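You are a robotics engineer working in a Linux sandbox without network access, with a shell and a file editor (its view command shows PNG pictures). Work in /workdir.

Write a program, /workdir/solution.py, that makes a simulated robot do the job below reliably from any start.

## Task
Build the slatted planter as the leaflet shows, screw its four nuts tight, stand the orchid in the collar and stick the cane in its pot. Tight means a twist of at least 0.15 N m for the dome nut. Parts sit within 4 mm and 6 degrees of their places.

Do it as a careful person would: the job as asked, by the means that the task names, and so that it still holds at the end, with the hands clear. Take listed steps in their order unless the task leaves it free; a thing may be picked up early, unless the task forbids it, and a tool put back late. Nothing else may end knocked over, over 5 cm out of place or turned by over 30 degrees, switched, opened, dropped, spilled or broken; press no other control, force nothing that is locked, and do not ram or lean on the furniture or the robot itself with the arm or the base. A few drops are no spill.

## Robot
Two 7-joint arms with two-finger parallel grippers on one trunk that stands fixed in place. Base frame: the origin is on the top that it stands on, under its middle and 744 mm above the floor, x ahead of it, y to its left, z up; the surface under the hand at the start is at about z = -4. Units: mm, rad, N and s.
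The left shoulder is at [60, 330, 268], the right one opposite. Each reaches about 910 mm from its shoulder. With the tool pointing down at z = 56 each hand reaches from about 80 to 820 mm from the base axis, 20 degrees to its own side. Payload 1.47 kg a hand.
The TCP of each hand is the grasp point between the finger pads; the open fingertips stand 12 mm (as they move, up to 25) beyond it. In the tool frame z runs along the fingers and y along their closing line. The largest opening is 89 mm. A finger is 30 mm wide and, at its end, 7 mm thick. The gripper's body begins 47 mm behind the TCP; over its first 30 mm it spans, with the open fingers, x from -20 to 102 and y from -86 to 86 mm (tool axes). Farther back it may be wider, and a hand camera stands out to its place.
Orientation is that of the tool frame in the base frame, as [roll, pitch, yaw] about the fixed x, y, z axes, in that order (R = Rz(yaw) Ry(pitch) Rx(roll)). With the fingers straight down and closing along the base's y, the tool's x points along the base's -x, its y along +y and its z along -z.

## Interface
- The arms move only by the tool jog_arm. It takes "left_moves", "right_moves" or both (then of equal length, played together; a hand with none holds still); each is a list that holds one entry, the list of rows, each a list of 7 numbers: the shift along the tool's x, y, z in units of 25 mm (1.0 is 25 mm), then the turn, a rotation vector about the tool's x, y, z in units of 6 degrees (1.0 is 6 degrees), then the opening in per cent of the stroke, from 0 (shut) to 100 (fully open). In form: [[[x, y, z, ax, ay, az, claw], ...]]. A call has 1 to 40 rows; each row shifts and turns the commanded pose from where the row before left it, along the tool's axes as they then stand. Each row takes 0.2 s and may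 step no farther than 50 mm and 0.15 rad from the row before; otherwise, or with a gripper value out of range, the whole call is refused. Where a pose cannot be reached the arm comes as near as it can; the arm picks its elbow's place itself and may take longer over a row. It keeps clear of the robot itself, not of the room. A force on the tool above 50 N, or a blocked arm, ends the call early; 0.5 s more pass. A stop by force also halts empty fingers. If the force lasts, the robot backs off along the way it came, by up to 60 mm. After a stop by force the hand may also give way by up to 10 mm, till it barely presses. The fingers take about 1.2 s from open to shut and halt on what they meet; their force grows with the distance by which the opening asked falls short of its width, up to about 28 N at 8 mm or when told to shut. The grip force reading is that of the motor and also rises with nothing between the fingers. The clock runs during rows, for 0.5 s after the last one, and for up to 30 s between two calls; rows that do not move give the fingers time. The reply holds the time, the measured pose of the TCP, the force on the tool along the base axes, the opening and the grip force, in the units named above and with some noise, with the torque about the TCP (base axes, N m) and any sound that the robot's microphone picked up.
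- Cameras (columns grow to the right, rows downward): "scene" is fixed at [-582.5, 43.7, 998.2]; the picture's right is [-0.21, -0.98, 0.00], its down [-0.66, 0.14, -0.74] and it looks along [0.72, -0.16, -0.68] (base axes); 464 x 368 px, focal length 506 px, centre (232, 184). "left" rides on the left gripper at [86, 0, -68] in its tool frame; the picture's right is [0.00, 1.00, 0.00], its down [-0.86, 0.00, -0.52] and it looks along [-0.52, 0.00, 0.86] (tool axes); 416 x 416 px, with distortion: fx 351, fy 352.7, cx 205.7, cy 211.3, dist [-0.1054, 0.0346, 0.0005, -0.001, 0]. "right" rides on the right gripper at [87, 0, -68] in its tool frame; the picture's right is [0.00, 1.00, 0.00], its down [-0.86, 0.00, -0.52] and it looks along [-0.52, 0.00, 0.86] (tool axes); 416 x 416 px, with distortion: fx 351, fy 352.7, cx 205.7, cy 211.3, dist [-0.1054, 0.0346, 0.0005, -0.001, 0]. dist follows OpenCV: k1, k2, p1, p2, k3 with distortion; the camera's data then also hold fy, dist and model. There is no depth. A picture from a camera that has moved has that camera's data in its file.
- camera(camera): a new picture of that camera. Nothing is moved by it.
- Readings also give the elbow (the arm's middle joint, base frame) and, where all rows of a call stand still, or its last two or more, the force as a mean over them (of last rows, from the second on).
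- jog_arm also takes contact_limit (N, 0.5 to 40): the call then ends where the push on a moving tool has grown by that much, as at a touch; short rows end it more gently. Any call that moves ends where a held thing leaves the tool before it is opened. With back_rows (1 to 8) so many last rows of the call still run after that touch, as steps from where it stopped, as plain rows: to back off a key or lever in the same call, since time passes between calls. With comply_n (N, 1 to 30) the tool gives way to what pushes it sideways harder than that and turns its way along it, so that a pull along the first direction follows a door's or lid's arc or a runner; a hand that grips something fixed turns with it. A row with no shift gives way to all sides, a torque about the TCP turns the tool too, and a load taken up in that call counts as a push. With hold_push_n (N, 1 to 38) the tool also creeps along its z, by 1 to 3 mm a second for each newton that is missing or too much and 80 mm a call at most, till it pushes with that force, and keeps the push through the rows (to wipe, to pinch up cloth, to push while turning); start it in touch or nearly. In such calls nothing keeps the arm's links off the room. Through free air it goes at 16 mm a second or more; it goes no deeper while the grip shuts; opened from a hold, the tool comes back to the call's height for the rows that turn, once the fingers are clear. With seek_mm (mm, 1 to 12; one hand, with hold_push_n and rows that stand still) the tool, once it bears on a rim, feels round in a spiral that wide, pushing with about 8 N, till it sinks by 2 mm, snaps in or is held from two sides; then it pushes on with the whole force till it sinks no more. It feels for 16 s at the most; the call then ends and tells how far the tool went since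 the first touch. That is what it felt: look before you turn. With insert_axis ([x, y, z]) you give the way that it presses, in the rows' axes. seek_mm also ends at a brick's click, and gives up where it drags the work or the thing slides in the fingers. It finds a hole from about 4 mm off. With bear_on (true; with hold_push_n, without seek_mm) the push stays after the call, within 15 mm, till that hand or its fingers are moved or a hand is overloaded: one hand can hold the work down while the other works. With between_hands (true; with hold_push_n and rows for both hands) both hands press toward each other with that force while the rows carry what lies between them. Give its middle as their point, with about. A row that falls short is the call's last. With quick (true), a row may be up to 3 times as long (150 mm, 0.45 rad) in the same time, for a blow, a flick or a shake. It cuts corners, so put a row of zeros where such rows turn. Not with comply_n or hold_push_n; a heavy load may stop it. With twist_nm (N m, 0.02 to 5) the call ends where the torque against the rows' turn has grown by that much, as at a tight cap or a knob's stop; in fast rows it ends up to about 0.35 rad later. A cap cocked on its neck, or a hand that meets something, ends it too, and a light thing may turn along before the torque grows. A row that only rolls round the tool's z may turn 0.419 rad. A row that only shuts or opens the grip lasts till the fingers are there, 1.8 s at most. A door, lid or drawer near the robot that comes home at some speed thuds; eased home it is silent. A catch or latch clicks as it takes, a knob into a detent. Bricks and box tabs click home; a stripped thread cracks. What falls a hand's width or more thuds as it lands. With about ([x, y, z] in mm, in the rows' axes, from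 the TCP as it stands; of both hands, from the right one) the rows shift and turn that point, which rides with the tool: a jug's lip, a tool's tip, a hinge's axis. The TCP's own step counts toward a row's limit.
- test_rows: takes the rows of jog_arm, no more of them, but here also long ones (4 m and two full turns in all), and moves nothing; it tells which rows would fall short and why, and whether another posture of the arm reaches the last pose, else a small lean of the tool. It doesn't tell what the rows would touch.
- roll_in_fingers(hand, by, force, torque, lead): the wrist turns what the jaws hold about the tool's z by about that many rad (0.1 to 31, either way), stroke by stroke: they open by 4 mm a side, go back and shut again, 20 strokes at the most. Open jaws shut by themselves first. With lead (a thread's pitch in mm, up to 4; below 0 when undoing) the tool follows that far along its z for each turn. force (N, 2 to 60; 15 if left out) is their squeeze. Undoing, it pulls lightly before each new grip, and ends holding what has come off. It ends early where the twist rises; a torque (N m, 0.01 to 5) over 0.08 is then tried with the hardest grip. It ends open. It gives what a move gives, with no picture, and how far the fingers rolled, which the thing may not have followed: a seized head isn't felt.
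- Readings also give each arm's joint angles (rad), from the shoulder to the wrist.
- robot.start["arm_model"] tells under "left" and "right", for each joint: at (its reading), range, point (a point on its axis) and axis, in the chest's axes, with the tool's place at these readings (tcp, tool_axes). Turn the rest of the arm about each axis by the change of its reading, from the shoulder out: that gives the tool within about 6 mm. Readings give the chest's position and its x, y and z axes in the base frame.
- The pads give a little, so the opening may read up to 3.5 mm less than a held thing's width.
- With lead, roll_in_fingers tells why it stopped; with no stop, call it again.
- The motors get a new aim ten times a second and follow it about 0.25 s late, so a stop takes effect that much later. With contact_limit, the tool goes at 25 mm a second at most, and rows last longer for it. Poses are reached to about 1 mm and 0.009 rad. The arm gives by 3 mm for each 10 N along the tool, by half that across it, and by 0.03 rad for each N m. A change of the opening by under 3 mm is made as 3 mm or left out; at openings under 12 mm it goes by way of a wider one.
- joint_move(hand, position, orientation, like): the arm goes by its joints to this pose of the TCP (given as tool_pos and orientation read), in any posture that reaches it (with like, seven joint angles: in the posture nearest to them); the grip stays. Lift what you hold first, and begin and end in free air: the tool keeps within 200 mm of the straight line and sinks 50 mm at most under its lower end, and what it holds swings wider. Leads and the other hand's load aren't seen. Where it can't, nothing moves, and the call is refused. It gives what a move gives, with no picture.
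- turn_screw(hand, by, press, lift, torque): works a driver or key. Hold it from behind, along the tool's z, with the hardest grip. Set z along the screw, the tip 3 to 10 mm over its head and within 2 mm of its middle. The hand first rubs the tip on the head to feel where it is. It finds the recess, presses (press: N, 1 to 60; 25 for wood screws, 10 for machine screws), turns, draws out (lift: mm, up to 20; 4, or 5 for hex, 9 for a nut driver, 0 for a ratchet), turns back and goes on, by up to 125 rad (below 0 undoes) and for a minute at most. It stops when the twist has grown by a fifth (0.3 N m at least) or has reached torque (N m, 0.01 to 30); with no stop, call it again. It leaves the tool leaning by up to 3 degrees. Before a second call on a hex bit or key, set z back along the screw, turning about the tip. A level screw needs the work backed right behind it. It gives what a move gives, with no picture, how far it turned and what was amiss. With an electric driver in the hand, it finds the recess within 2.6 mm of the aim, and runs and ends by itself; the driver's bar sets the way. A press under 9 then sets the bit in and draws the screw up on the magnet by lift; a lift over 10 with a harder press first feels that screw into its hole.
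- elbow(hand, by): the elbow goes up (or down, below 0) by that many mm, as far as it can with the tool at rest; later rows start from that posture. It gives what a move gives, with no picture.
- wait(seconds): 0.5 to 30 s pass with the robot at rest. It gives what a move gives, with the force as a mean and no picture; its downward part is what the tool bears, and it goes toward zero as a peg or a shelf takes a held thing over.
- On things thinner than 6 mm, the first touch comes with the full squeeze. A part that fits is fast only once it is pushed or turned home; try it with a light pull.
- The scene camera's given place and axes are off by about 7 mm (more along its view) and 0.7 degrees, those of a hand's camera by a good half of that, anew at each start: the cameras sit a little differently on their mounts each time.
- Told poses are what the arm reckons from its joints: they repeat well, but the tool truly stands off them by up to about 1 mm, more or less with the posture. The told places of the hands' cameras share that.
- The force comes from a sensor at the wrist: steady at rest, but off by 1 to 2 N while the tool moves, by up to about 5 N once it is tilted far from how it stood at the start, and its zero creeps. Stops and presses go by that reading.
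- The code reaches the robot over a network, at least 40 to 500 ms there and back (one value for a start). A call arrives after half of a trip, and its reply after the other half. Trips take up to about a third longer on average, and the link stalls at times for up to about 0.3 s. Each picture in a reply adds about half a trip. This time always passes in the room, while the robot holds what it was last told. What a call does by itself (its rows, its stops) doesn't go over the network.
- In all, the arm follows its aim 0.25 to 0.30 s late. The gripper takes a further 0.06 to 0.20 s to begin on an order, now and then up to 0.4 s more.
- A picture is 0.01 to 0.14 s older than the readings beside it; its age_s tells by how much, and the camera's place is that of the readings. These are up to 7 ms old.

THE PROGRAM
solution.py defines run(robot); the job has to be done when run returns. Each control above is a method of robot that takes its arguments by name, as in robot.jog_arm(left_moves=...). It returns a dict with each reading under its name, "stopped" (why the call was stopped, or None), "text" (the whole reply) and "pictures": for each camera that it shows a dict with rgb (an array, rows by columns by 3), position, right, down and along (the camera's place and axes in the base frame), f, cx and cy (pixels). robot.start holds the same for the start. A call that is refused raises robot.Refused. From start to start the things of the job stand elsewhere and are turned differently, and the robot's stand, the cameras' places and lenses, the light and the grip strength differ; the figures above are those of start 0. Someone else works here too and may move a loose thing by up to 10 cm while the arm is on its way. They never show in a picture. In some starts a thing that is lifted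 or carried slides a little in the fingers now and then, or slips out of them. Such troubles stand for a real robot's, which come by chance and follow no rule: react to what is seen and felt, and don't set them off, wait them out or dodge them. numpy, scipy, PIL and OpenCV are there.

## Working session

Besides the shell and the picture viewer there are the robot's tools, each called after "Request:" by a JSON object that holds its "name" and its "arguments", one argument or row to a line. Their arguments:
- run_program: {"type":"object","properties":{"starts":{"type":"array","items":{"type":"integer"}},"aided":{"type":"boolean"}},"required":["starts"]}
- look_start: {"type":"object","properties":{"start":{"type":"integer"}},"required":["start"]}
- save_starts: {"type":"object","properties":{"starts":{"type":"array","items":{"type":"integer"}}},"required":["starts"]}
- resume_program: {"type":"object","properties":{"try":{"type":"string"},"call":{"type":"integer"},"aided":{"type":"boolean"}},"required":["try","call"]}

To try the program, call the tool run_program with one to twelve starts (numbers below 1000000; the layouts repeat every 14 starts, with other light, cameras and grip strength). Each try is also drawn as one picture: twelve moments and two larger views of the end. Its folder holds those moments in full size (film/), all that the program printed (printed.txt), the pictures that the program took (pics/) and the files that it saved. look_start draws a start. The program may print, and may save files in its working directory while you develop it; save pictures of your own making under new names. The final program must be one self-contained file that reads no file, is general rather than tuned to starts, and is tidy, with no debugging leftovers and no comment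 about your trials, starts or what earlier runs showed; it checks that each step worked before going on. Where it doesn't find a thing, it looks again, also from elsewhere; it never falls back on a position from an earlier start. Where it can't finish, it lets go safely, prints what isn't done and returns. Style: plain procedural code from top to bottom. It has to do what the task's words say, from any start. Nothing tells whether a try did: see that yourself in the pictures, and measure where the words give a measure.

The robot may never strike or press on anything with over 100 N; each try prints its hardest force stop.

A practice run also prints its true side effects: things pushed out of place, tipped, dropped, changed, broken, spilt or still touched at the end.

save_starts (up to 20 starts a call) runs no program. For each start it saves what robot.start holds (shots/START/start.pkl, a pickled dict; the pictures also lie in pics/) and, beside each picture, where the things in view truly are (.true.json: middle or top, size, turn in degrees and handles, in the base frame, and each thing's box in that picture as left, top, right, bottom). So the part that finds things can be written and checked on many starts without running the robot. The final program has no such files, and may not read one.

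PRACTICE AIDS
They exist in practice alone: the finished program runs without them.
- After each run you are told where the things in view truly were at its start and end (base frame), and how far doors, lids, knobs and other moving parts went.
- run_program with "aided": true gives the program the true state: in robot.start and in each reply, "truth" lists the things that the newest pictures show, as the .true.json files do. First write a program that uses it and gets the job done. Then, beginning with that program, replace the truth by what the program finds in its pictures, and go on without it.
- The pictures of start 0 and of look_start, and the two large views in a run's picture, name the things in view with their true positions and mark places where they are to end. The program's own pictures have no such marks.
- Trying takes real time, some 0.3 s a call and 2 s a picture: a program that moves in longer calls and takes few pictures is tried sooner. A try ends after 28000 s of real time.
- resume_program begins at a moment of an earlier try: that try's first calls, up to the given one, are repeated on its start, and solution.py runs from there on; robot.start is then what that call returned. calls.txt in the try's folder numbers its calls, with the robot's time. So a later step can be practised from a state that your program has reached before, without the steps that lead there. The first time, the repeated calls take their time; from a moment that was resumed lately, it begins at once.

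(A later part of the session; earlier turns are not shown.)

```bash
cd /workdir; cat src/p7*.py
```

```text
# ---------------------------------------------------------------- the steps of the job

# How high over the way in a thing is lined up, how far it is felt in, by what steps it is tried aside,
# and how far over its place it may come to rest.
WAY_IN = {"slat": (28, 4.5, 0.35, 4.5), "nut": (28, 2.3, 0.6, 6.5),
          "orchid": (105, 5, 1, 3), "cane": (125, 6, 1, 4)}
LOOSE_NUT = 4.5  # how high over its seat a nut rests before it is turned
PITCH = 1.0
TIGHT = 0.22
# The room that a hand takes up while it turns a nut, and the ring through which its camera swings.
TURNING_HAND = np.array([(0, 0, 0, 35), (0, 0, -55, 70), (0, 0, -115, 66), (0, 0, -175, 46), (92, 0, -84, 20)])
CAMERA_RING = np.array([(*apply(spin(Z, degrees), (92, 0, -84)), 22) for degrees in range(0, 360, 15)])


def line_up(job, place):
    """Measures the held thing and the frame in one picture. Returns the tool's pose with the thing at its place."""
    if not locate(job, check_hold(job), job.frame):
        relocate(job, job.hold.hand, job.frame)
    return job.frame["pose"] @ place @ job.hold.grasp


def bring(job, places, rise):
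    """Takes the held thing over the easiest of some places. Returns that place and the tool's pose at it."""
    hold = job.hold
    for _ in range(4):
        planned = make_hold(hold.thing, hold.hand, hold.way) if alike(hold.grasp, hold.way.grasp) else hold
        cost, target, over = best_place(job, planned, on_frame(job, places), rise, {})
        if cost == np.inf or not travel(job, hold.hand, over):
            break
        place = inv(job.frame["pose"]) @ target
        seat = line_up(job, place)
        if alike(job.aim[hold.hand], shift(z=rise) @ seat):
            return place, seat
    raise RuntimeError(f"the {hold.thing['kind']} cannot be brought to its place")


def height_over(job, seat):
    return tool_pose(job, job.hold.hand)[Z, 3] - seat[Z, 3]


def slide_in(job, seat, start, end):
    """Lowers the held thing gently from one height over its seat past another. Tells whether nothing caught it."""
    hold = job.hold
    if glide(job, hold.hand, shift(z=start) @ seat, 5, contact_limit=4):
        return False
    hold.hanging = upward_force(job, hold.hand)
    glide(job, hold.hand, shift(z=end - 2) @ seat, 1.2, contact_limit=2.5)
    return holds_on(job) and height_over(job, seat) < end and (support(job) < 1.2 or hold.thing["kind"] == "nut")


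def gauge(job, seat, mouth):
    """Corrects the height of a nut's seat by touching the rod's tip with the nut's underside, beside its hole."""
    hand, over = job.hold.hand, shift(z=mouth + 6) @ seat @ shift(y=6.5)
    if not glide(job, hand, over, 10):
        glide(job, hand, shift(z=-11) @ over, 1.2, contact_limit=2.5)
    seat = shift(z=height_over(job, seat) - mouth) @ seat
    glide(job, hand, shift(z=4) @ job.aim[hand])
    return seat


def put_in(job, places, mouth):
    """Lowers the held thing into one of some places on the frame, whose way in begins at a height over them.

    A thing that slips out of the fingers on its way down, or cannot be drawn back, may be in its place as well.
    Returns the tool's pose at the place.
    """
    hold, kind = job.hold, job.hold.thing["kind"]
    rise, entry, play, rest = WAY_IN[kind]
    place, seat = bring(job, places, mouth + rise)
    if rise > 50:
        must_glide(job, hold.hand, shift(z=mouth + rise) @ seat, 10)
        glide(job, hold.hand, shift(z=mouth + 20) @ seat, 5, contact_limit=4)
    for attempt in range(10):
        if attempt or kind == "cane":
            seat = line_up(job, place)
        if kind == "nut":
            seat = gauge(job, seat, mouth)
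        aside = shift(*apply(spin(Z, 137.5 * attempt), (play * np.sqrt(attempt), 0, 0)))
        if slide_in(job, aside @ seat, mouth + 4, mouth - entry):
            bear_down(job, height_over(job, seat) + 3, 5 if kind == "slat" else 3)
            hold.in_place = -5 < height_over(job, seat) < rest
        if hold.in_place or not draw_out(job, mouth + 10 - height_over(job, seat)):
            hold.in_place = True
            job.built.append((kind, place))
            return seat
    raise RuntimeError(f"the {kind} does not go into its place")


def confirm(job, hand, height=0.0):
    """Checks by eye that the last part sits in its place, or at some height over it."""
    kind, place = job.built.pop()
    expected = dict(job.frame, parts=[*job.built, (kind, place @ shift(z=height))])
    for view in views_round(job, hand, job.frame):
        pose, share = fit(view, expected, ON_TABLE["frame"], screens(job, job.frame))
        if share > 0.55:
            job.frame["pose"] = upright(pose)
            part = {"kind": kind, "pose": job.frame["pose"] @ place @ shift(z=height)}
            pose, share = fit(view, part, (1, 1, 1, 1, 1, 0.3), [job.frame])
            offset = step_between(part["pose"], pose)
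            if share > 0.6 and norm(offset[:3]) < 3.5 and norm(offset[3:]) < 0.09:
                job.built.append((kind, place @ shift(*offset[:2] * (kind == "orchid"))))
                return
    raise RuntimeError(f"the {kind} does not show in its place")


def slat_place(layer, side):
    """The even layers are dark and lie across the deck's boards."""
    return spin(Z, 90 * (layer % 2 == 0)) @ shift(0, side * ROD_OFFSET, DECK_TOP + layer * SLAT_HEIGHT)


def make_room(job):
    """Moves the parts away that the fingers could not get at beside the finished planter."""
    finished = dict(job.frame, parts=[("slat", slat_place(layer, side)) for layer in range(5) for side in (-1, 1)])
    for thing in of_kind(job, "slat") + of_kind(job, "nut"):
        if gap(moved(thing["pose"], LOAD_BALLS[thing["kind"]]), [finished]) < 55:
            later = SimpleNamespace(**{**vars(job), "things": [*job.things, finished]})
            if not any(hold.cost < 6 for hold in ways_to_take(later, [thing])):
                move_aside(job, thing)


def lay_slat(job, layer, side):
    """Threads a slat over two rods."""
    if layer < 3 and side < 0:
        make_room(job)
    places = [slat_place(layer, side) @ spin(Z, degrees) for degrees in (0, 180)]
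    mouth = ROD_TIP - places[0][Z, 3]
    fetch(job, "slat", places, mouth + WAY_IN["slat"][0], pale=layer % 2 == 1)
    put_in(job, places, mouth)
    confirm(job, let_go(job))


def best_press(job, hand, rod, other_joints):
    """The cost, the tool's pose and the posture to start from, for pressing on the top slat across from a rod."""
    options, around = [], [*obstacles(job), arm_thing(OTHER[hand], other_joints, TURNING_HAND)]
    ring = arm_thing(OTHER[hand], other_joints, CAMERA_RING)
    for along, degrees, lean, roll in product((0, -rod[Y] / 2), range(-120, 121, 30), (25, 45, 65), (0, 90, 270)):
        spot = np.array([-rod[X], along, STACK_TOP + 6])
        pose = job.frame["pose"] @ shift(*spot) @ spin(Z, heading(spot[:2] - rod) + degrees) @ spin(Y, lean) @ DOWN
        pose = pose @ shift(7 if roll else 15) @ spin(Z, roll) @ shift(z=-fingertip(0))
        cost, back, over = stance(hand, pose, 0, 0, around)
        if cost < np.inf:
            room = arm_gap(hand, over[None], hand_balls(0), [ring])[0]
            cost += 2.5 * ramp(room, 14, 2) + ramp(room, 2, -30)
            options.append((cost + 0.5 * pose[:2, Z] @ (0, -MIRROR[hand]), pose, back))
    options.sort(key=lambda option: option[0])
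    near = [thing for thing in around if thing["kind"] != "wall"]
    for cost, pose, back in options[:6]:
        if plan_route(hand, back, SWUNG_OUT, hand_balls(0), near, 20):
            return cost, pose, back
    return np.inf, None, None


def hold_frame(job, hand, rod):
    """Presses the frame down with shut fingers, so that it does not turn with the nut."""
    cost, pose, back = best_press(job, hand, rod, joints(job, OTHER[hand]))
    set_fingers(job, hand, 0)
    if cost == np.inf or not travel(job, hand, back):
        raise RuntimeError("the frame cannot be held")
    must_glide(job, hand, pose, 10)
    free = upward_force(job, hand)
    glide(job, hand, shift(z=-12) @ pose, 1.2, contact_limit=3)
    jog(job, hand, np.zeros(6), 6, hold_push_n=12, bear_on=True, insert_axis=(-pose[Z, :3]).tolist())
    if upward_force(job, hand) - free < 6:
        raise RuntimeError("the fingers do not bear on the frame")


def withdraw(job, hand):
    """Lifts empty fingers off what they may press on, and draws them back."""
    glide(job, hand, shift(z=15 if opening(job, hand) < 5 else 6) @ job.aim[hand], 4)
    job.aim[hand] = tool_pose(job, hand)
    must_glide(job, hand, job.aim[hand] @ shift(z=-BACK_OFF), 12)


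def free_turn(job, hand, way):
    """How many degrees the wrist can turn ahead (way 1) or back (way -1), in steps of one flat of a nut."""
    way *= MIRROR[hand]
    many = joints(job, hand) + np.outer(way * np.radians(np.arange(30, 330, 30)), np.eye(7)[6])
    room = arm_gap(hand, many, hand_balls(36), [*screens(job, job.frame), other_arm(job, hand)])
    return 30 * np.cumprod((way * many[:, 6] < 2.75) & (room > 2)).sum()


def twist(job, hand, degrees, pace, advance=0.0, **options):
    """Turns the tool about its axis by so many degrees a row, while it advances. Tells whether a torque stopped it."""
    step = np.r_[0, 0, advance, 0, 0, np.radians(degrees)]
    return "torque" in (jog(job, hand, step, int(abs(degrees) / pace) + 1, **options) or "")


def tighten(job, hand, unloaded):
    """Twists the held nut in small steps. Tells whether it withstands a firm twist."""
    for _ in range(min(free_turn(job, hand, 1), 60) // 3):
        twist(job, hand, 3, 1.6)
        if job.reading[hand + "_moment"][Z] - unloaded > TIGHT:
            return True
    return False


def screw_down(job, seat):
    """Turns the held nut down its rod, stroke by stroke, and tightens it from a fresh grip."""
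    hand, turned = job.hold.hand, 0
    while turned < 12 * 360:
        ahead = free_turn(job, hand, 1)
        turned += max(ahead, 50)
        advance = min(PITCH * ahead / 360, height_over(job, seat) + 1)
        snug = twist(job, hand, ahead, 20, advance, twist_nm=0.1)
        set_fingers(job, hand, job.hold.way.open)
        twist(job, hand, -min(free_turn(job, hand, -1), 60 if snug else 360), 23)
        unloaded = job.reading[hand + "_moment"][Z]
        if set_fingers(job, hand, 0) < 15:
            break
        if snug and tighten(job, hand, unloaded):
            return
    raise RuntimeError("the nut does not get tight")


def plan_turning(job, hand, rod, places):
    """The cost of turning a nut with one hand while the other holds the frame, and the nut's best place for it."""
    way, options, tried = PINCHES["nut"][0], [(np.inf, places[0])], []
    stances = [stance(hand, target @ way.grasp, way.open, 0, obstacles(job)) for target in on_frame(job, places)]
    for (cost, _, posture), place in sorted(zip(stances, places), key=lambda option: option[0][0]):
        if cost < np.inf and all(abs(posture - other)[:6].max() > 0.3 for other in tried):
            tried.append(posture)
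            options.append((cost + best_press(job, OTHER[hand], rod, posture)[0], place))
    return min(options, key=lambda option: option[0])


def grip_nut(job, hand, place):
    """Takes hold of a nut that already sits on its rod. Returns the tool's pose with the nut screwed down."""
    hold = make_hold({"kind": "nut"}, hand, PINCHES["nut"][0])
    cost, _, over = best_place(job, hold, on_frame(job, [place]), 50, {})
    park(job, OTHER[hand])
    set_fingers(job, hand, 60)
    if cost == np.inf or not travel(job, hand, over):
        raise RuntimeError("the nut is out of reach")
    relocate(job, hand, job.frame)
    job.built[-1], hold.in_place = ("nut", place), True
    seat = job.frame["pose"] @ place @ hold.grasp
    if not close_on(job, hold, shift(z=LOOSE_NUT / 2) @ seat):
        confirm(job, hand, LOOSE_NUT / 2)
        raise RuntimeError("the fingers did not close on the nut")
    return seat


def fit_nut(job, rod):
    """Sets a nut on a rod and screws it tight, while the other hand holds the frame."""
    places = [shift(*rod, STACK_TOP) @ spin(Z, degrees) for degrees in range(0, 360, 30)]
    mouth, costs, best = ROD_TIP - STACK_TOP, {}, {}
    for hand in HANDS:
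        costs[hand], best[hand] = plan_turning(job, hand, rod, places)
    if not any(apart(place, places[0]) < 1 for place in fitted(job, "nut")):
        fetch(job, "nut", places, mouth + WAY_IN["nut"][0], hand_costs=costs)
        seat = put_in(job, [best[job.hold.hand] @ PINCHES["nut"][0].grasp @ inv(job.hold.way.grasp)], mouth)
        if not holds_on(job):
            confirm(job, let_go(job), LOOSE_NUT)
    if not job.hold:
        hand = min(HANDS, key=costs.get)
        seat = grip_nut(job, hand, best[hand])
    hold_frame(job, OTHER[job.hold.hand], rod)
    screw_down(job, seat)
    withdraw(job, OTHER[let_go(job)])


def stand_orchid(job):
    """Stands the pot in the collar."""
    places = [shift(z=DECK_TOP) @ spin(Z, degrees) for degrees in (0, 180)]
    fetch(job, "orchid", places, 115)
    put_in(job, places, COLLAR_TOP - DECK_TOP)
    confirm(job, let_go(job))


def stick_cane(job):
    """Sticks the cane into the hole in the middle of the pot."""
    places = [job.built[-1][1] @ shift(z=SOIL_TOP - HOLE_DEPTH) @ spin(Z, degrees) for degrees in range(0, 360, 30)]
    fetch(job, "cane", places, HOLE_DEPTH + 125)
    put_in(job, places, HOLE_DEPTH)
    confirm(job, let_go(job))


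# ---------------------------------------------------------------- the whole job

def empty_hands(job):
    """Puts down what a hand still carries and draws both hands back from the work."""
    if job.hold and holds_on(job) and not job.hold.in_place:
        thing, pose = job.hold.thing, held_thing(job)["pose"]
        raised = [moved(shift(z=height) @ pose, LOAD_BALLS[thing["kind"]]) for height in range(0, 130, 10)]
        if draw_out(job, 10 * np.argmax(gap(np.array(raised), obstacles(job)) > 12)):
            spots = [] if thing["kind"] == "cane" else free_spots(job, thing)[:60:3]
            set_down(job, [upright(thing["pose"]), *spots])
    job.hold = None
    for hand in HANDS:
        if gap(moved(tool_pose(job, hand), carried_balls(job, hand)), obstacles(job)) < 12:
            if opening(job, hand) > 5:
                set_fingers(job, hand, opening(job, hand) + 12 * (job.claw[hand] == 0))
            withdraw(job, hand)


def recover(job):
    """After a mishap: frees the hands and finds the parts anew."""
    busy = min(HANDS, key=lambda hand: job.aim[hand][Z, 3])
    place = job.aim[busy][:2, 3]
    empty_hands(job)
    take_stock(job, place)


def begin(robot):
    job = SimpleNamespace(robot=robot, reading=robot.start, table=-4.0, table_colour={}, things=[], built=[],
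                          frame=None, hold=None, parked=set(), failures=[],
                          mount={hand: np.zeros(6) for hand in HANDS}, claw=dict.fromkeys(HANDS, 100))
    job.aim = {hand: tool_pose(job, hand) for hand in HANDS}
    job.lookouts = {hand: job.aim[hand][:2, 3] for hand in HANDS}
    return job


def list_steps():
    steps = [("finding the parts", survey, ())]
    steps += [(f"a slat of layer {layer + 1}", lay_slat, (layer, side)) for layer in range(5) for side in (-1, 1)]
    steps += [("a nut", fit_nut, (rod,)) for rod in RODS]
    return steps + [("the orchid", stand_orchid, ()), ("the cane", stick_cane, ())]


def attempt(job, name, step, arguments):
    """Tries a step a few times. Tells whether it worked."""
    for count in range(5):
        try:
            if count and name != "finding the parts":
                recover(job)
            step(job, *arguments)
            return True
        except (RuntimeError, job.robot.Refused) as trouble:
            print(f"Trouble with {name}: {trouble}")
    return False


def run(robot):
    job = begin(robot)
    steps = list_steps()
    while steps and attempt(job, *steps[0]):
        steps.pop(0)
    try:
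        empty_hands(job)
        for hand in HANDS:
            park(job, hand)
    except (RuntimeError, robot.Refused) as trouble:
        print(f"Trouble with clearing the hands: {trouble}")
    print("Not done: " + ", ".join(name for name, _, _ in steps) if steps else "The planter is finished.")
```

```bash
cd /workdir; cat src/p1*.py src/p4*.py
```

```text
"""Builds the slatted planter, screws its nuts tight and puts in the orchid and its cane.

Lengths are in mm. A pose is a 4 x 4 matrix, in the base frame unless its name says otherwise.
A thing is a dict with a kind and a pose, whose origin is the middle of the thing's underside.
The frame also has parts: the kind of each thing that is fitted to it, with its place on it.
An arm, as a thing to keep clear of, has balls (x, y, z, radius) in place of a pose.
"""
from itertools import product
from types import SimpleNamespace

import cv2
import numpy as np
from numpy.linalg import inv, norm
from scipy.sparse.csgraph import dijkstra
from scipy.spatial.distance import cdist
from scipy.spatial.transform import Rotation

HANDS = ("left", "right")
OTHER = {"left": "right", "right": "left"}
X, Y, Z = 0, 1, 2


# ---------------------------------------------------------------- poses

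def wrap(angle):
    return (angle + np.pi) % (2 * np.pi) - np.pi


def ramp(value, low, high):
    return np.clip((value - low) / (high - low), 0, 1)


def turn(axis, angle):
    """Rotation matrices about a coordinate axis, for one angle or for an array of them."""
    angle = np.asarray(angle, float)
    i, j = (axis + 1) % 3, (axis + 2) % 3
    matrix = np.zeros(angle.shape + (3, 3))
    matrix[..., axis, axis] = 1
    matrix[..., i, i] = matrix[..., j, j] = np.cos(angle)
    matrix[..., j, i] = np.sin(angle)
    matrix[..., i, j] = -np.sin(angle)
    return matrix


def make_pose(position, rotation):
    pose = np.eye(4)
    pose[:3, :3] = rotation
    pose[:3, 3] = position
    return pose


def shift(x=0.0, y=0.0, z=0.0):
    return make_pose((x, y, z), np.eye(3))


def spin(axis, degrees):
    return make_pose((0, 0, 0), turn(axis, np.radians(degrees)))


def step_pose(step):
    """The pose for six numbers: a shift and a rotation vector."""
    return make_pose(step[:3], Rotation.from_rotvec(step[3:]).as_matrix())


def step_between(start, end):
    """The shift and the rotation vector that lead from one pose to another, in the first one's axes."""
    relative = inv(start) @ end
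    return np.r_[relative[:3, 3], Rotation.from_matrix(relative[:3, :3]).as_rotvec()]


def apply(pose, points):
    return np.asarray(points) @ pose[:3, :3].T + pose[:3, 3]


def heading(vector):
    return np.degrees(np.arctan2(vector[Y], vector[X]))


def tilt(pose):
    return np.degrees(np.arccos(np.clip(pose[Z, Z], -1, 1)))


def upright(pose):
    return shift(*pose[:3, 3]) @ spin(Z, heading(pose[:3, X]))


def apart(first, second):
    """The level distance between two poses."""
    return norm(first[:2, 3] - second[:2, 3])


def alike(first, second):
    step = step_between(first, second)
    return norm(step[:3]) < 10 and norm(step[3:]) < 0.12


DOWN = spin(Y, 180)  # the fingers point down and the camera looks toward +x


# ---------------------------------------------------------------- the things

SLAT_HEIGHT = 14
DECK_TOP = 26
ROD_OFFSET = 56
ROD_TIP = 104.5
STACK_TOP = 96
COLLAR_TOP = 36
SOIL_TOP = 96
HOLE_DEPTH = 32
RODS = [(x, y) for x in (-ROD_OFFSET, ROD_OFFSET) for y in (-ROD_OFFSET, ROD_OFFSET)]


def block(x, y, bottom, top, half_x, half_y, corner=0):
    """A solid: middle, half sizes and the radius of its upright corners."""
    return x, y, (bottom + top) / 2, half_x, half_y, (top - bottom) / 2, corner


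def post(x, y, bottom, top, radius):
    return block(x, y, bottom, top, radius, radius, radius)


def shoot(*knots):
    """Points along a leaf or a stem in the plant's plane: x, z and half the width."""
    return np.vstack([np.linspace(a, b, int(norm(np.subtract(a, b)) / 5), endpoint=False)
                      for a, b in zip(knots, knots[1:])] + [knots[-1]])


FLOWERS = [(-25, -3.5, 173), (-45, -3.5, 193), (-72, -3.5, 188)]
STEM = shoot((-12, 98, 2), (-13, 130, 2), (-18, 160, 2))
LEAVES = [shoot((-12, 98, 4), (-30, 106, 11), (-45, 112, 11), (-58, 113, 8), (-66, 110, 3)),
          shoot((13, 100, 4), (28, 110, 10), (42, 117, 11), (55, 119, 8), (62, 116, 3)),
          shoot((12, 100, 3), (19, 120, 7), (27, 135, 8), (36, 141, 6), (42, 136, 3))]
SOLIDS = {kind: np.array(solids, float) for kind, solids in {
    "slat": [block(0, 0, 0, SLAT_HEIGHT, 74, 9)],
    "nut": [post(0, 0, 0, 10, 11.2), post(0, 0, 10, 14, 9.3), post(0, 0, 14, 17, 5.5)],
    "frame": [block(x, 0, 0, 13, 8.8, 73.8) for x in (-ROD_OFFSET, ROD_OFFSET)]
    + [block(0, y, 13, DECK_TOP, 73.8, 8.8) for y in range(-56, 57, 28)]
    + [post(x, y, DECK_TOP, ROD_TIP, 2.7) for x, y in RODS] + [post(0, 0, DECK_TOP, COLLAR_TOP, 27.2)],
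    "orchid": [post(0, 0, 0, 40, 22), post(0, 0, 40, 82, 23.6), post(0, 0, 82, 98, 27.5)]
    + [block(x, y, z - high, z + high, wide, 5) for x, y, z in FLOWERS for wide, high in ((13, 7), (7, 13))]
    + [block(x, 0, z - 2.5, z + 2.5, 2.5, half) for x, z, half in np.vstack([STEM, *LEAVES])],
    "holder": [block(0, 0, 0, 3, 30, 30), block(0, 0, 3, 34, 22, 22)],
    "cane": [post(0, 0, 0, 116, 3.1), post(0, 0, 116, 130, 6.8)],
    "pivot": [post(0, 0, 0, 0.1, 0.1)],
    "leaflet": [block(97 + 0.29 * z, 0, z - 50, z, 95 - 0.29 * z, 205, 1) for z in range(50, 300, 50)],
    "sheet": [block(0.5, 0, 0, 305, 0.5, 210)],
    "wall": [block(500, 0, -1000, 2000, 500, 3000)],
    "table": [block(0, 0, -1000, 0, 3000, 3000)],
    "trunk": [post(0, 0, 0, 100, 55), block(0, 0, 100, 140, 75, 35), post(0, 0, 140, 1200, 45)]
    + [solid for y in (-330, 330) for solid in (block(60, y, -10, 3, 80, 65), post(60, y, 3, 40, 63))],
}.items()}


def distance_to(solids, points):
    """The distance of points from the nearest of some solids; it is below zero inside."""
    beyond = abs(points[..., None, :] - solids[:, :3]) - solids[:, 3:6]
    x, y, z = beyond[..., X] + solids[:, 6], beyond[..., Y] + solids[:, 6], beyond[..., Z]
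    level = np.hypot(np.maximum(x, 0), np.maximum(y, 0)) + np.minimum(np.maximum(x, y), 0) - solids[:, 6]
    return (np.hypot(np.maximum(level, 0), np.maximum(z, 0)) + np.minimum(np.maximum(level, z), 0)).min(-1)


def corners(solids):
    """The eight corners of each solid."""
    return solids[:, None, :3] + solids[:, None, 3:6] * list(product((-1, 1), repeat=3))


BOUNDS = {kind: ((corners(solids).max((0, 1)) + corners(solids).min((0, 1))) / 2, np.ptp(corners(solids), (0, 1)) / 2)
          for kind, solids in SOLIDS.items()}


def members(things):
    """The things and the parts that are fitted to them."""
    return [*things, *({"kind": kind, "pose": thing["pose"] @ place}
                       for thing in things for kind, place in thing.get("parts", []))]


def gap(balls, things, enough=60.0):
    """The least room between things and a set of balls, or each of many such sets."""
    centres, radii = balls[..., :3].reshape(-1, 3), balls[..., 3].ravel()
    room = np.full(len(radii), enough)
    for thing in members(things):
        if thing["kind"] == "arm":
            room = np.minimum(room, (cdist(centres, thing["balls"][:, :3]) - thing["balls"][:, 3]).min(1) - radii)
            continue
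        local = apply(inv(thing["pose"]), centres)
        middle, half = BOUNDS[thing["kind"]]
        x, y, z = (abs(local - middle) - half).T
        near = np.maximum(np.maximum(x, y), z) < radii + room
        if near.any():
            room[near] = np.minimum(room[near], distance_to(SOLIDS[thing["kind"]], local[near]) - radii[near])
    return room.reshape(balls.shape[:-1]).min(-1)


def moved(pose, balls):
    return np.concatenate([apply(pose, balls[..., :3]), balls[..., 3:]], -1)


def chain(start, end, count):
    return list(np.linspace(start, end, count))


LOAD_BALLS = {kind: np.array(balls) for kind, balls in {
    "slat": chain((-67, 0, 7, 9), (67, 0, 7, 9), 13),
    "nut": [(0, 0, 8, 12)],
    "orchid": chain((0, 0, 18, 26), (0, 0, 85, 29), 4) + chain((-58, 0, 112, 12), (55, 0, 118, 12), 6)
    + [(33, 0, 136, 12)] + [(*flower, 14) for flower in FLOWERS],
    "cane": chain((0, 0, 4, 4), (0, 0, 123, 8), 16),
}.items()}


# ---------------------------------------------------------------- the arms

SHOULDER = {"left": np.array([60.0, 330.0, 268.0]), "right": np.array([60.0, -330.0, 268.0])}
MIRROR = {"left": -1, "right": 1}
JOINT_LOW = np.array([-3.054, -2.024, -3.054, -0.052, -3.054, -1.658, -3.054])
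JOINT_HIGH = np.array([3.054, 2.059, 3.054, 3.159, 3.054, 3.106, 3.054])
UPPER_ARM = np.array([52.5, 0.0, 293.0])
FOREARM = np.array([-77.5, 0.0, 342.5])
WRIST = np.array([-76.0, 0.0, 246.8])
LEVERS = np.array([500, 500, 300, 300, 200, 200, 80])  # roughly how far a radian of each joint moves the hand
SWUNG_OUT = np.array([-1.1, -0.44, 0, 1.87, 0, 1.7, 0])
STROKE = 88.8
SELF_MARGIN = 22  # the robot does not come nearer to itself than this
LINK_BALLS = [np.array(balls, float) for balls in (
    chain((0, 0, -180, 58), (0, 0, -60, 50), 3),
    [(0, 0, 0, 50), (0, 65, 0, 48), (0, 65, 60, 48), (0, 45, 110, 48), (0, 0, 130, 48), (0, 0, 190, 45)],
    [(0, 0, 240, 45), (25, 0, 285, 48), (52, -65, 293, 45)],
    [(-30, -65, 50, 45), (-70, -55, 110, 45)] + chain((-77, -5, 130, 45), (-77, 0, 240, 42), 3),
    [(0, -40, -60, 42), (0, -50, 0, 45), (0, 0, 0, 45)],
    [(-76, 0, 10, 52), (-38, 10, 15, 50), (-76, 0, 55, 42)],
)]


def fingertip(width):
    """How far the fingertips stand beyond the TCP at an opening."""
    return np.sqrt(55**2 - (width / 2 - 8.9) ** 2) - 30


def hand_balls(width):
    """Balls that fill the gripper and its camera, in the tool frame."""
    tip, pad = fingertip(width), width / 2
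    swing = np.arcsin((pad - 8.9) / 55) + 0.45
    knuckle = (0, 35 + 51 * np.sin(swing), 51 * np.cos(swing) - 91, 8)
    side = [(x, pad + 3.5, tip - z, 3.7) for x in np.linspace(-12.5, 12.5, 5) for z in range(3, 42, 6)]
    side += chain((-4, pad + 8, tip - 17, 7), (-8, pad + 11, tip - 46, 8), 4)
    side += chain((4, pad + 8, tip - 17, 7), (8, pad + 11, tip - 46, 8), 4)
    side += chain((0, pad + 18, tip - 52, 12), knuckle, 4) + chain(knuckle, (0, 45, -85, 8), 3)
    side += chain((0, pad + 8, tip - 56, 14), (0, 20, -70, 14), 3)
    side += [(x, y, -55, 8) for x in (-12, 0, 12) for y in range(6, 45, 12)]
    side += [(0, 10, -72, 23), (0, 31, -72, 23), (0, 25, -100, 29), (0, 14, -135, 36)]
    middle = [(0, 0, -175, 46), (92, 0, -84, 20), (-45, 0, -92, 17), (-45, 0, -110, 17)]
    middle += chain((36, 0, -122, 8), (75, 0, -98, 8), 4)
    return np.vstack([side, np.multiply(side, (1, -1, 1, 1)), middle])


def link_frames(hand, joints):
    """Origin and axes of each link from the foot to the tool, for one posture or for many."""
    q = np.asarray(joints) * np.resize((MIRROR[hand], 1), 7)
    shoulder = turn(Z, q[..., 0]) @ turn(Y, q[..., 1])
    upper = shoulder @ turn(Z, q[..., 2])
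    fore = upper @ turn(Y, q[..., 3])
    cuff = fore @ turn(Z, q[..., 4])
    flange = cuff @ turn(Y, q[..., 5])
    root = np.broadcast_to(SHOULDER[hand], q.shape[:-1] + (3,))
    elbow = root + upper @ UPPER_ARM
    wrist = elbow + fore @ FOREARM
    return [(root, turn(Z, 0 * q[..., 0])), (root, shoulder), (root, upper), (elbow, fore), (wrist, cuff),
            (wrist, flange), (wrist + flange @ WRIST, flange @ turn(Z, q[..., 6] + np.pi))]


def arm_balls(hand, joints, tool_balls):
    """Balls that fill an arm, followed by those that ride on its tool, for one posture or for many."""
    links = [balls * (1, MIRROR[hand], 1, 1) for balls in LINK_BALLS] + [tool_balls]
    centres = np.concatenate([origin[..., None, :] + balls[:, :3] @ np.swapaxes(axes, -1, -2)
                              for (origin, axes), balls in zip(link_frames(hand, joints), links)], -2)
    return np.concatenate([centres, np.broadcast_to(np.vstack(links)[:, 3:], centres.shape[:-1] + (1,))], -1)


def postures(hand, tool):
    """The postures that put the tool at a pose, in fine steps of the last joint."""
    reach = -apply(inv(tool), SHOULDER[hand])
    q7 = wrap(np.pi - np.arctan2(reach[Y], reach[X]) + np.radians(np.arange(-180, 180, 1.5)))
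    flange = tool[:3, :3] @ turn(Z, -q7 - np.pi)
    span = tool[:3, 3] - flange @ WRIST - SHOULDER[hand]
    length = norm(span, axis=1)
    span /= length[:, None]
    a, b = norm(UPPER_ARM), norm(FOREARM)
    found = []
    with np.errstate(invalid="ignore", divide="ignore"):
        q4 = np.arccos(UPPER_ARM @ FOREARM / a / b) + np.arccos((length**2 - a * a - b * b) / (2 * a * b))
        wrist = UPPER_ARM + turn(Y, q4) @ FOREARM
        bend = q4 - np.arctan2(wrist[:, X], wrist[:, Z])
        x, _, z = np.einsum("nji,nj->in", flange, span)
        for side in (1, -1):
            q6 = np.arctan2(-x, z) + side * np.arccos(np.cos(bend) / np.hypot(x, z))
            cuff = flange @ turn(Y, -q6)
            seen = np.einsum("nji,nj->in", cuff, span)
            q5 = np.arctan2(seen[Y], -seen[X])
            upper = cuff @ turn(Z, -q5) @ turn(Y, -q4)
            for lean in (1, -1):
                q1 = np.arctan2(lean * upper[:, Y, Z], lean * upper[:, X, Z])
                q2 = lean * np.arccos(upper[:, Z, Z])
                q3 = np.arctan2(lean * upper[:, Z, Y], -lean * upper[:, Z, X])
                found.append(np.column_stack([q1, q2, q3, q4, q5, wrap(q6), q7]))
        q = np.vstack(found) * np.resize((MIRROR[hand], 1), 7)
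        return q[np.all((q > JOINT_LOW + 0.03) & (q < JOINT_HIGH - 0.03), axis=1)]


# ---------------------------------------------------------------- moving

def tool_pose(job, hand):
    axes = Rotation.from_euler("xyz", job.reading[hand + "_orientation"]).as_matrix()
    return make_pose(job.reading[hand + "_tool_pos"], axes)


def joints(job, hand):
    return np.array(job.reading[hand + "_joint angles"])


def opening(job, hand):
    return job.reading[hand + "_width"]


def look(job, hand):
    picture = job.robot.camera(camera=hand)["pictures"][hand]
    balls = np.vstack([arm_balls(each, joints(job, each), hand_balls(opening(job, each))) for each in HANDS])
    return make_view(picture, hand, job.mount[hand], balls)


def jog(job, hand, step, count, **options):
    """Shifts and turns the tool by a step, in so many rows. Returns why it stopped short, if it did."""
    goal = job.aim[hand] @ step_pose(step)
    rows = [[*step[:3] / count / 25 @ step_pose(step * row / count)[:3, :3], *np.degrees(step[3:]) / count / 6,
             job.claw[hand]] for row in range(count)]
    for first in range(0, count, 40):
        job.reading = job.robot.jog_arm(**{hand + "_moves": [np.array(rows[first:first + 40]).tolist()]}, **options)
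        if job.reading["stopped"]:
            break
    arrived = not job.reading["stopped"] and norm(step_between(tool_pose(job, hand), goal)[:3]) < 5
    job.aim[hand] = goal if arrived else tool_pose(job, hand)
    return None if arrived else job.reading["stopped"] or "the arm fell short"


def glide(job, hand, goal, pace=25.0, **options):
    """Moves the tool straight to a pose, by so many mm a row. Returns why it stopped short, if it did."""
    step = step_between(job.aim[hand], goal)
    return jog(job, hand, step, int(max(norm(step[:3]) / pace, norm(step[3:]) / 0.1)) + 1, **options)


def must_glide(job, hand, goal, pace=25.0, **options):
    stopped = glide(job, hand, goal, pace, **options)
    if stopped:
        raise RuntimeError(stopped)


def set_fingers(job, hand, width):
    """Drives the fingers toward an opening and returns the one that they come to."""
    claw = 100 * min(width / STROKE, 1)
    if claw != job.claw[hand]:
        job.claw[hand] = claw
        job.reading = job.robot.jog_arm(**{hand + "_moves": [[[0, 0, 0, 0, 0, 0, claw]] * 2]})
    return opening(job, hand)


def obstacles(job, without=None):
    fixed = [{"kind": "table", "pose": shift(z=job.table)}, {"kind": "trunk", "pose": shift()}]
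    return [thing for thing in fixed + job.things if thing is not without]


def arm_thing(hand, posture, tool_balls):
    return {"kind": "arm", "balls": arm_balls(hand, posture, tool_balls) + (0, 0, 0, SELF_MARGIN)}


def other_arm(job, hand):
    return arm_thing(OTHER[hand], joints(job, OTHER[hand]), carried_balls(job, OTHER[hand]))


def arm_gap(hand, many_joints, tool_balls, things):
    """For each posture, the least room between the arm and the things or its own shoulder."""
    balls = arm_balls(hand, many_joints, tool_balls)
    foot, shoulder, _, forearm = np.cumsum([len(link) for link in LINK_BALLS[:4]])
    own = [gap(arm[forearm:], [{"kind": "arm", "balls": arm[:shoulder] + (0, 0, 0, SELF_MARGIN)}]) for arm in balls]
    return np.minimum(gap(balls[:, foot:], things), own)


def best_posture(hand, pose, things, near=None):
    """The cost and the joint angles of the easiest posture for a pose that leaves the arm's links room."""
    options = postures(hand, pose)
    if near is not None:
        options = options[abs(options - near).max(1) < 0.9]
    cramped = ramp(np.minimum(options - JOINT_LOW, JOINT_HIGH - options), 0.35, 0.0)
    cost = options**2 @ (0.03, 0, 0.4, 0, 0.15, 0, 0.02) + 2 * (cramped**2).sum(1)
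    if near is not None:
        cost += ((options - near) ** 2).sum(1)
    easiest = np.argsort(cost)[:40]
    if not len(easiest):
        return np.inf, None
    room = arm_gap(hand, options[easiest], np.empty((0, 4)), things)
    cost = np.where(room > 8, cost[easiest] + 3 * ramp(room, 50, 0) ** 2, np.inf)
    return cost.min(), options[easiest[cost.argmin()]]


def carried_balls(job, hand):
    balls = hand_balls(opening(job, hand))
    if job.hold and job.hold.hand == hand:
        balls = np.vstack([balls, moved(inv(job.hold.grasp), LOAD_BALLS[job.hold.thing["kind"]])])
    return balls


def posture_pose(hand, posture):
    return make_pose(*link_frames(hand, posture)[-1])


def waypoints(hand, pose, like):
    """Postures like a given one, with the tool backed off from a pose, raised, drawn into easy reach or swung aside."""
    outward = pose[:2, 3] - SHOULDER[hand][:2]
    poses = [pose @ shift(z=-back) for back in (50, 110, 180)]
    poses += [shift(*share * outward * (430 / norm(outward) - 1), height - pose[Z, 3]) @ pose
              for height in (200, 280, 360, 440) for share in (0, 0.5, 1) if height > min(pose[Z, 3], 400)]
    for options in filter(len, (postures(hand, each) for each in poses)):
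        nearest = options[norm(options - like, axis=1).argmin()]
        yield from (nearest + swing * np.eye(7)[0] for swing in (0, -0.6, 0.6) if abs(nearest[0] + swing) < 3)


def plan_route(hand, start, goal, balls, things, margin, upward=None):
    """Postures that lead an arm to a goal posture with a margin round all things, if any do.

    A direction of the tool may have to stay upward.
    """
    ends = np.array([start, goal])
    room_at_ends = np.minimum(arm_gap(hand, ends, balls, things) - 2, margin)

    def clear(first, second):
        path = np.linspace(first, second, int(abs(second - first) @ LEVERS / min(20, 2 * margin)) + 2)
        if upward is not None and (link_frames(hand, path)[-1][1] @ upward)[:, Z].min() < 0.9:
            return False
        needed = np.minimum(max(margin, 12), (room_at_ends + abs(path[:, None] - ends) @ LEVERS / 25).min(1))
        return all(np.all(arm_gap(hand, path[::skip], balls, things) > needed[::skip]) for skip in (6, 1))

    if clear(start, goal):
        return [goal]
    first, middle, last = (posture_pose(hand, posture) for posture in (start, ends.mean(0), goal))
    halfway = make_pose(middle[:3, 3], (first @ step_pose(step_between(first, last) / 2))[:3, :3])
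    about_turn = make_pose(middle[:3, 3], (spin(Z, 180) @ halfway)[:3, :3])
    seeds = [(first, start), (last, goal), (halfway, ends.mean(0)), (about_turn, ends.mean(0))]
    stops = np.vstack([ends, *(stop for pose, like in seeds for stop in waypoints(hand, pose, like))])
    if margin < 20:
        scattered = ends[:, None] + np.random.default_rng(0).normal(size=(2, 60, 7)) * 60 / LEVERS
        stops = np.vstack([stops, *np.clip(scattered, JOINT_LOW + 0.1, JOINT_HIGH - 0.1)])
    lengths = norm((stops[:, None] - stops) * LEVERS, axis=2) + 80
    cramped = 2 + np.flatnonzero(arm_gap(hand, stops, balls, things)[2:] < max(room_at_ends.min(), 10))
    lengths[cramped], passable = np.inf, set()
    for _ in range(400):
        distances, before = dijkstra(lengths, indices=0, return_predecessors=True)
        if distances[1] == np.inf:
            break
        route = [1]
        while route[0]:
            route.insert(0, before[route[0]])
        for leg in zip(route, route[1:]):
            if leg not in passable and not clear(*stops[list(leg)]):
                lengths[leg] = np.inf
                break
            passable.add(leg)
        else:
            return list(stops[route[1:]])
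    return []


def swing(job, hand, goal, splits=4):
    """Turns the joints to a posture. The move is halved where the tool would stray or the robot refuses it."""
    start, pose = joints(job, hand), posture_pose(hand, goal)
    places = link_frames(hand, np.linspace(start, goal, 9))[-1][0]
    bulge = norm(places - np.linspace(places[0], places[-1], 9), axis=1).max()
    if not splits or (bulge < 150 and places[:, Z].min() > places[[0, -1], Z].min() - 35):
        angles = Rotation.from_matrix(pose[:3, :3]).as_euler("xyz")
        try:
            job.reading = job.robot.joint_move(hand=hand, position=pose[:3, 3].tolist(), orientation=angles.tolist(),
                                               like=goal.tolist())
        except job.robot.Refused:
            if not splits:
                raise
        else:
            job.aim[hand] = tool_pose(job, hand) if job.reading["stopped"] else pose
            job.parked.discard(hand)
            if job.reading["stopped"]:
                raise RuntimeError(job.reading["stopped"])
            return
    for posture in ((start + goal) / 2, goal):
        swing(job, hand, posture, splits - 1)


def travel(job, hand, goal):
    """Takes the arm to a posture and tells True, if there is a clear way. A carried plant stays upright."""
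    with_plant = job.hold and job.hold.hand == hand and job.hold.thing["kind"] == "orchid"
    upward, around = job.hold.grasp[Z, :3] if with_plant else None, [*obstacles(job), other_arm(job, hand)]
    for margin in (30, 12, 4):
        route = plan_route(hand, joints(job, hand), goal, carried_balls(job, hand), around, margin, upward)
        for stop in route:
            swing(job, hand, stop)
        if route:
            return True
    return False


def free_posture(job, hand, pose):
    """The cost and the joint angles of a posture in free air."""
    things = [*obstacles(job), other_arm(job, hand)]
    cost, posture = best_posture(hand, pose, things)
    clear = cost < np.inf and arm_gap(hand, posture[None], carried_balls(job, hand), things)[0] > 15
    return (cost, posture) if clear else (np.inf, None)


def park(job, hand):
    """Swings an arm up and as far out of the other's way as the room lets it."""
    if hand not in job.parked:
        options = []
        for outward, reach in product(range(-15, 76, 15), (330, 420)):
            pose = shift(*SHOULDER[hand][:2], 430) @ spin(Z, -MIRROR[hand] * outward) @ shift(reach) @ spin(X, 180)
            cost, posture = free_posture(job, hand, pose)
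            if cost < np.inf:
                options.append((cost - outward / 100, posture))
        options.sort(key=lambda option: option[0])
        if any(travel(job, hand, posture) for _, posture in options[:3]):
            job.parked.add(hand)
```

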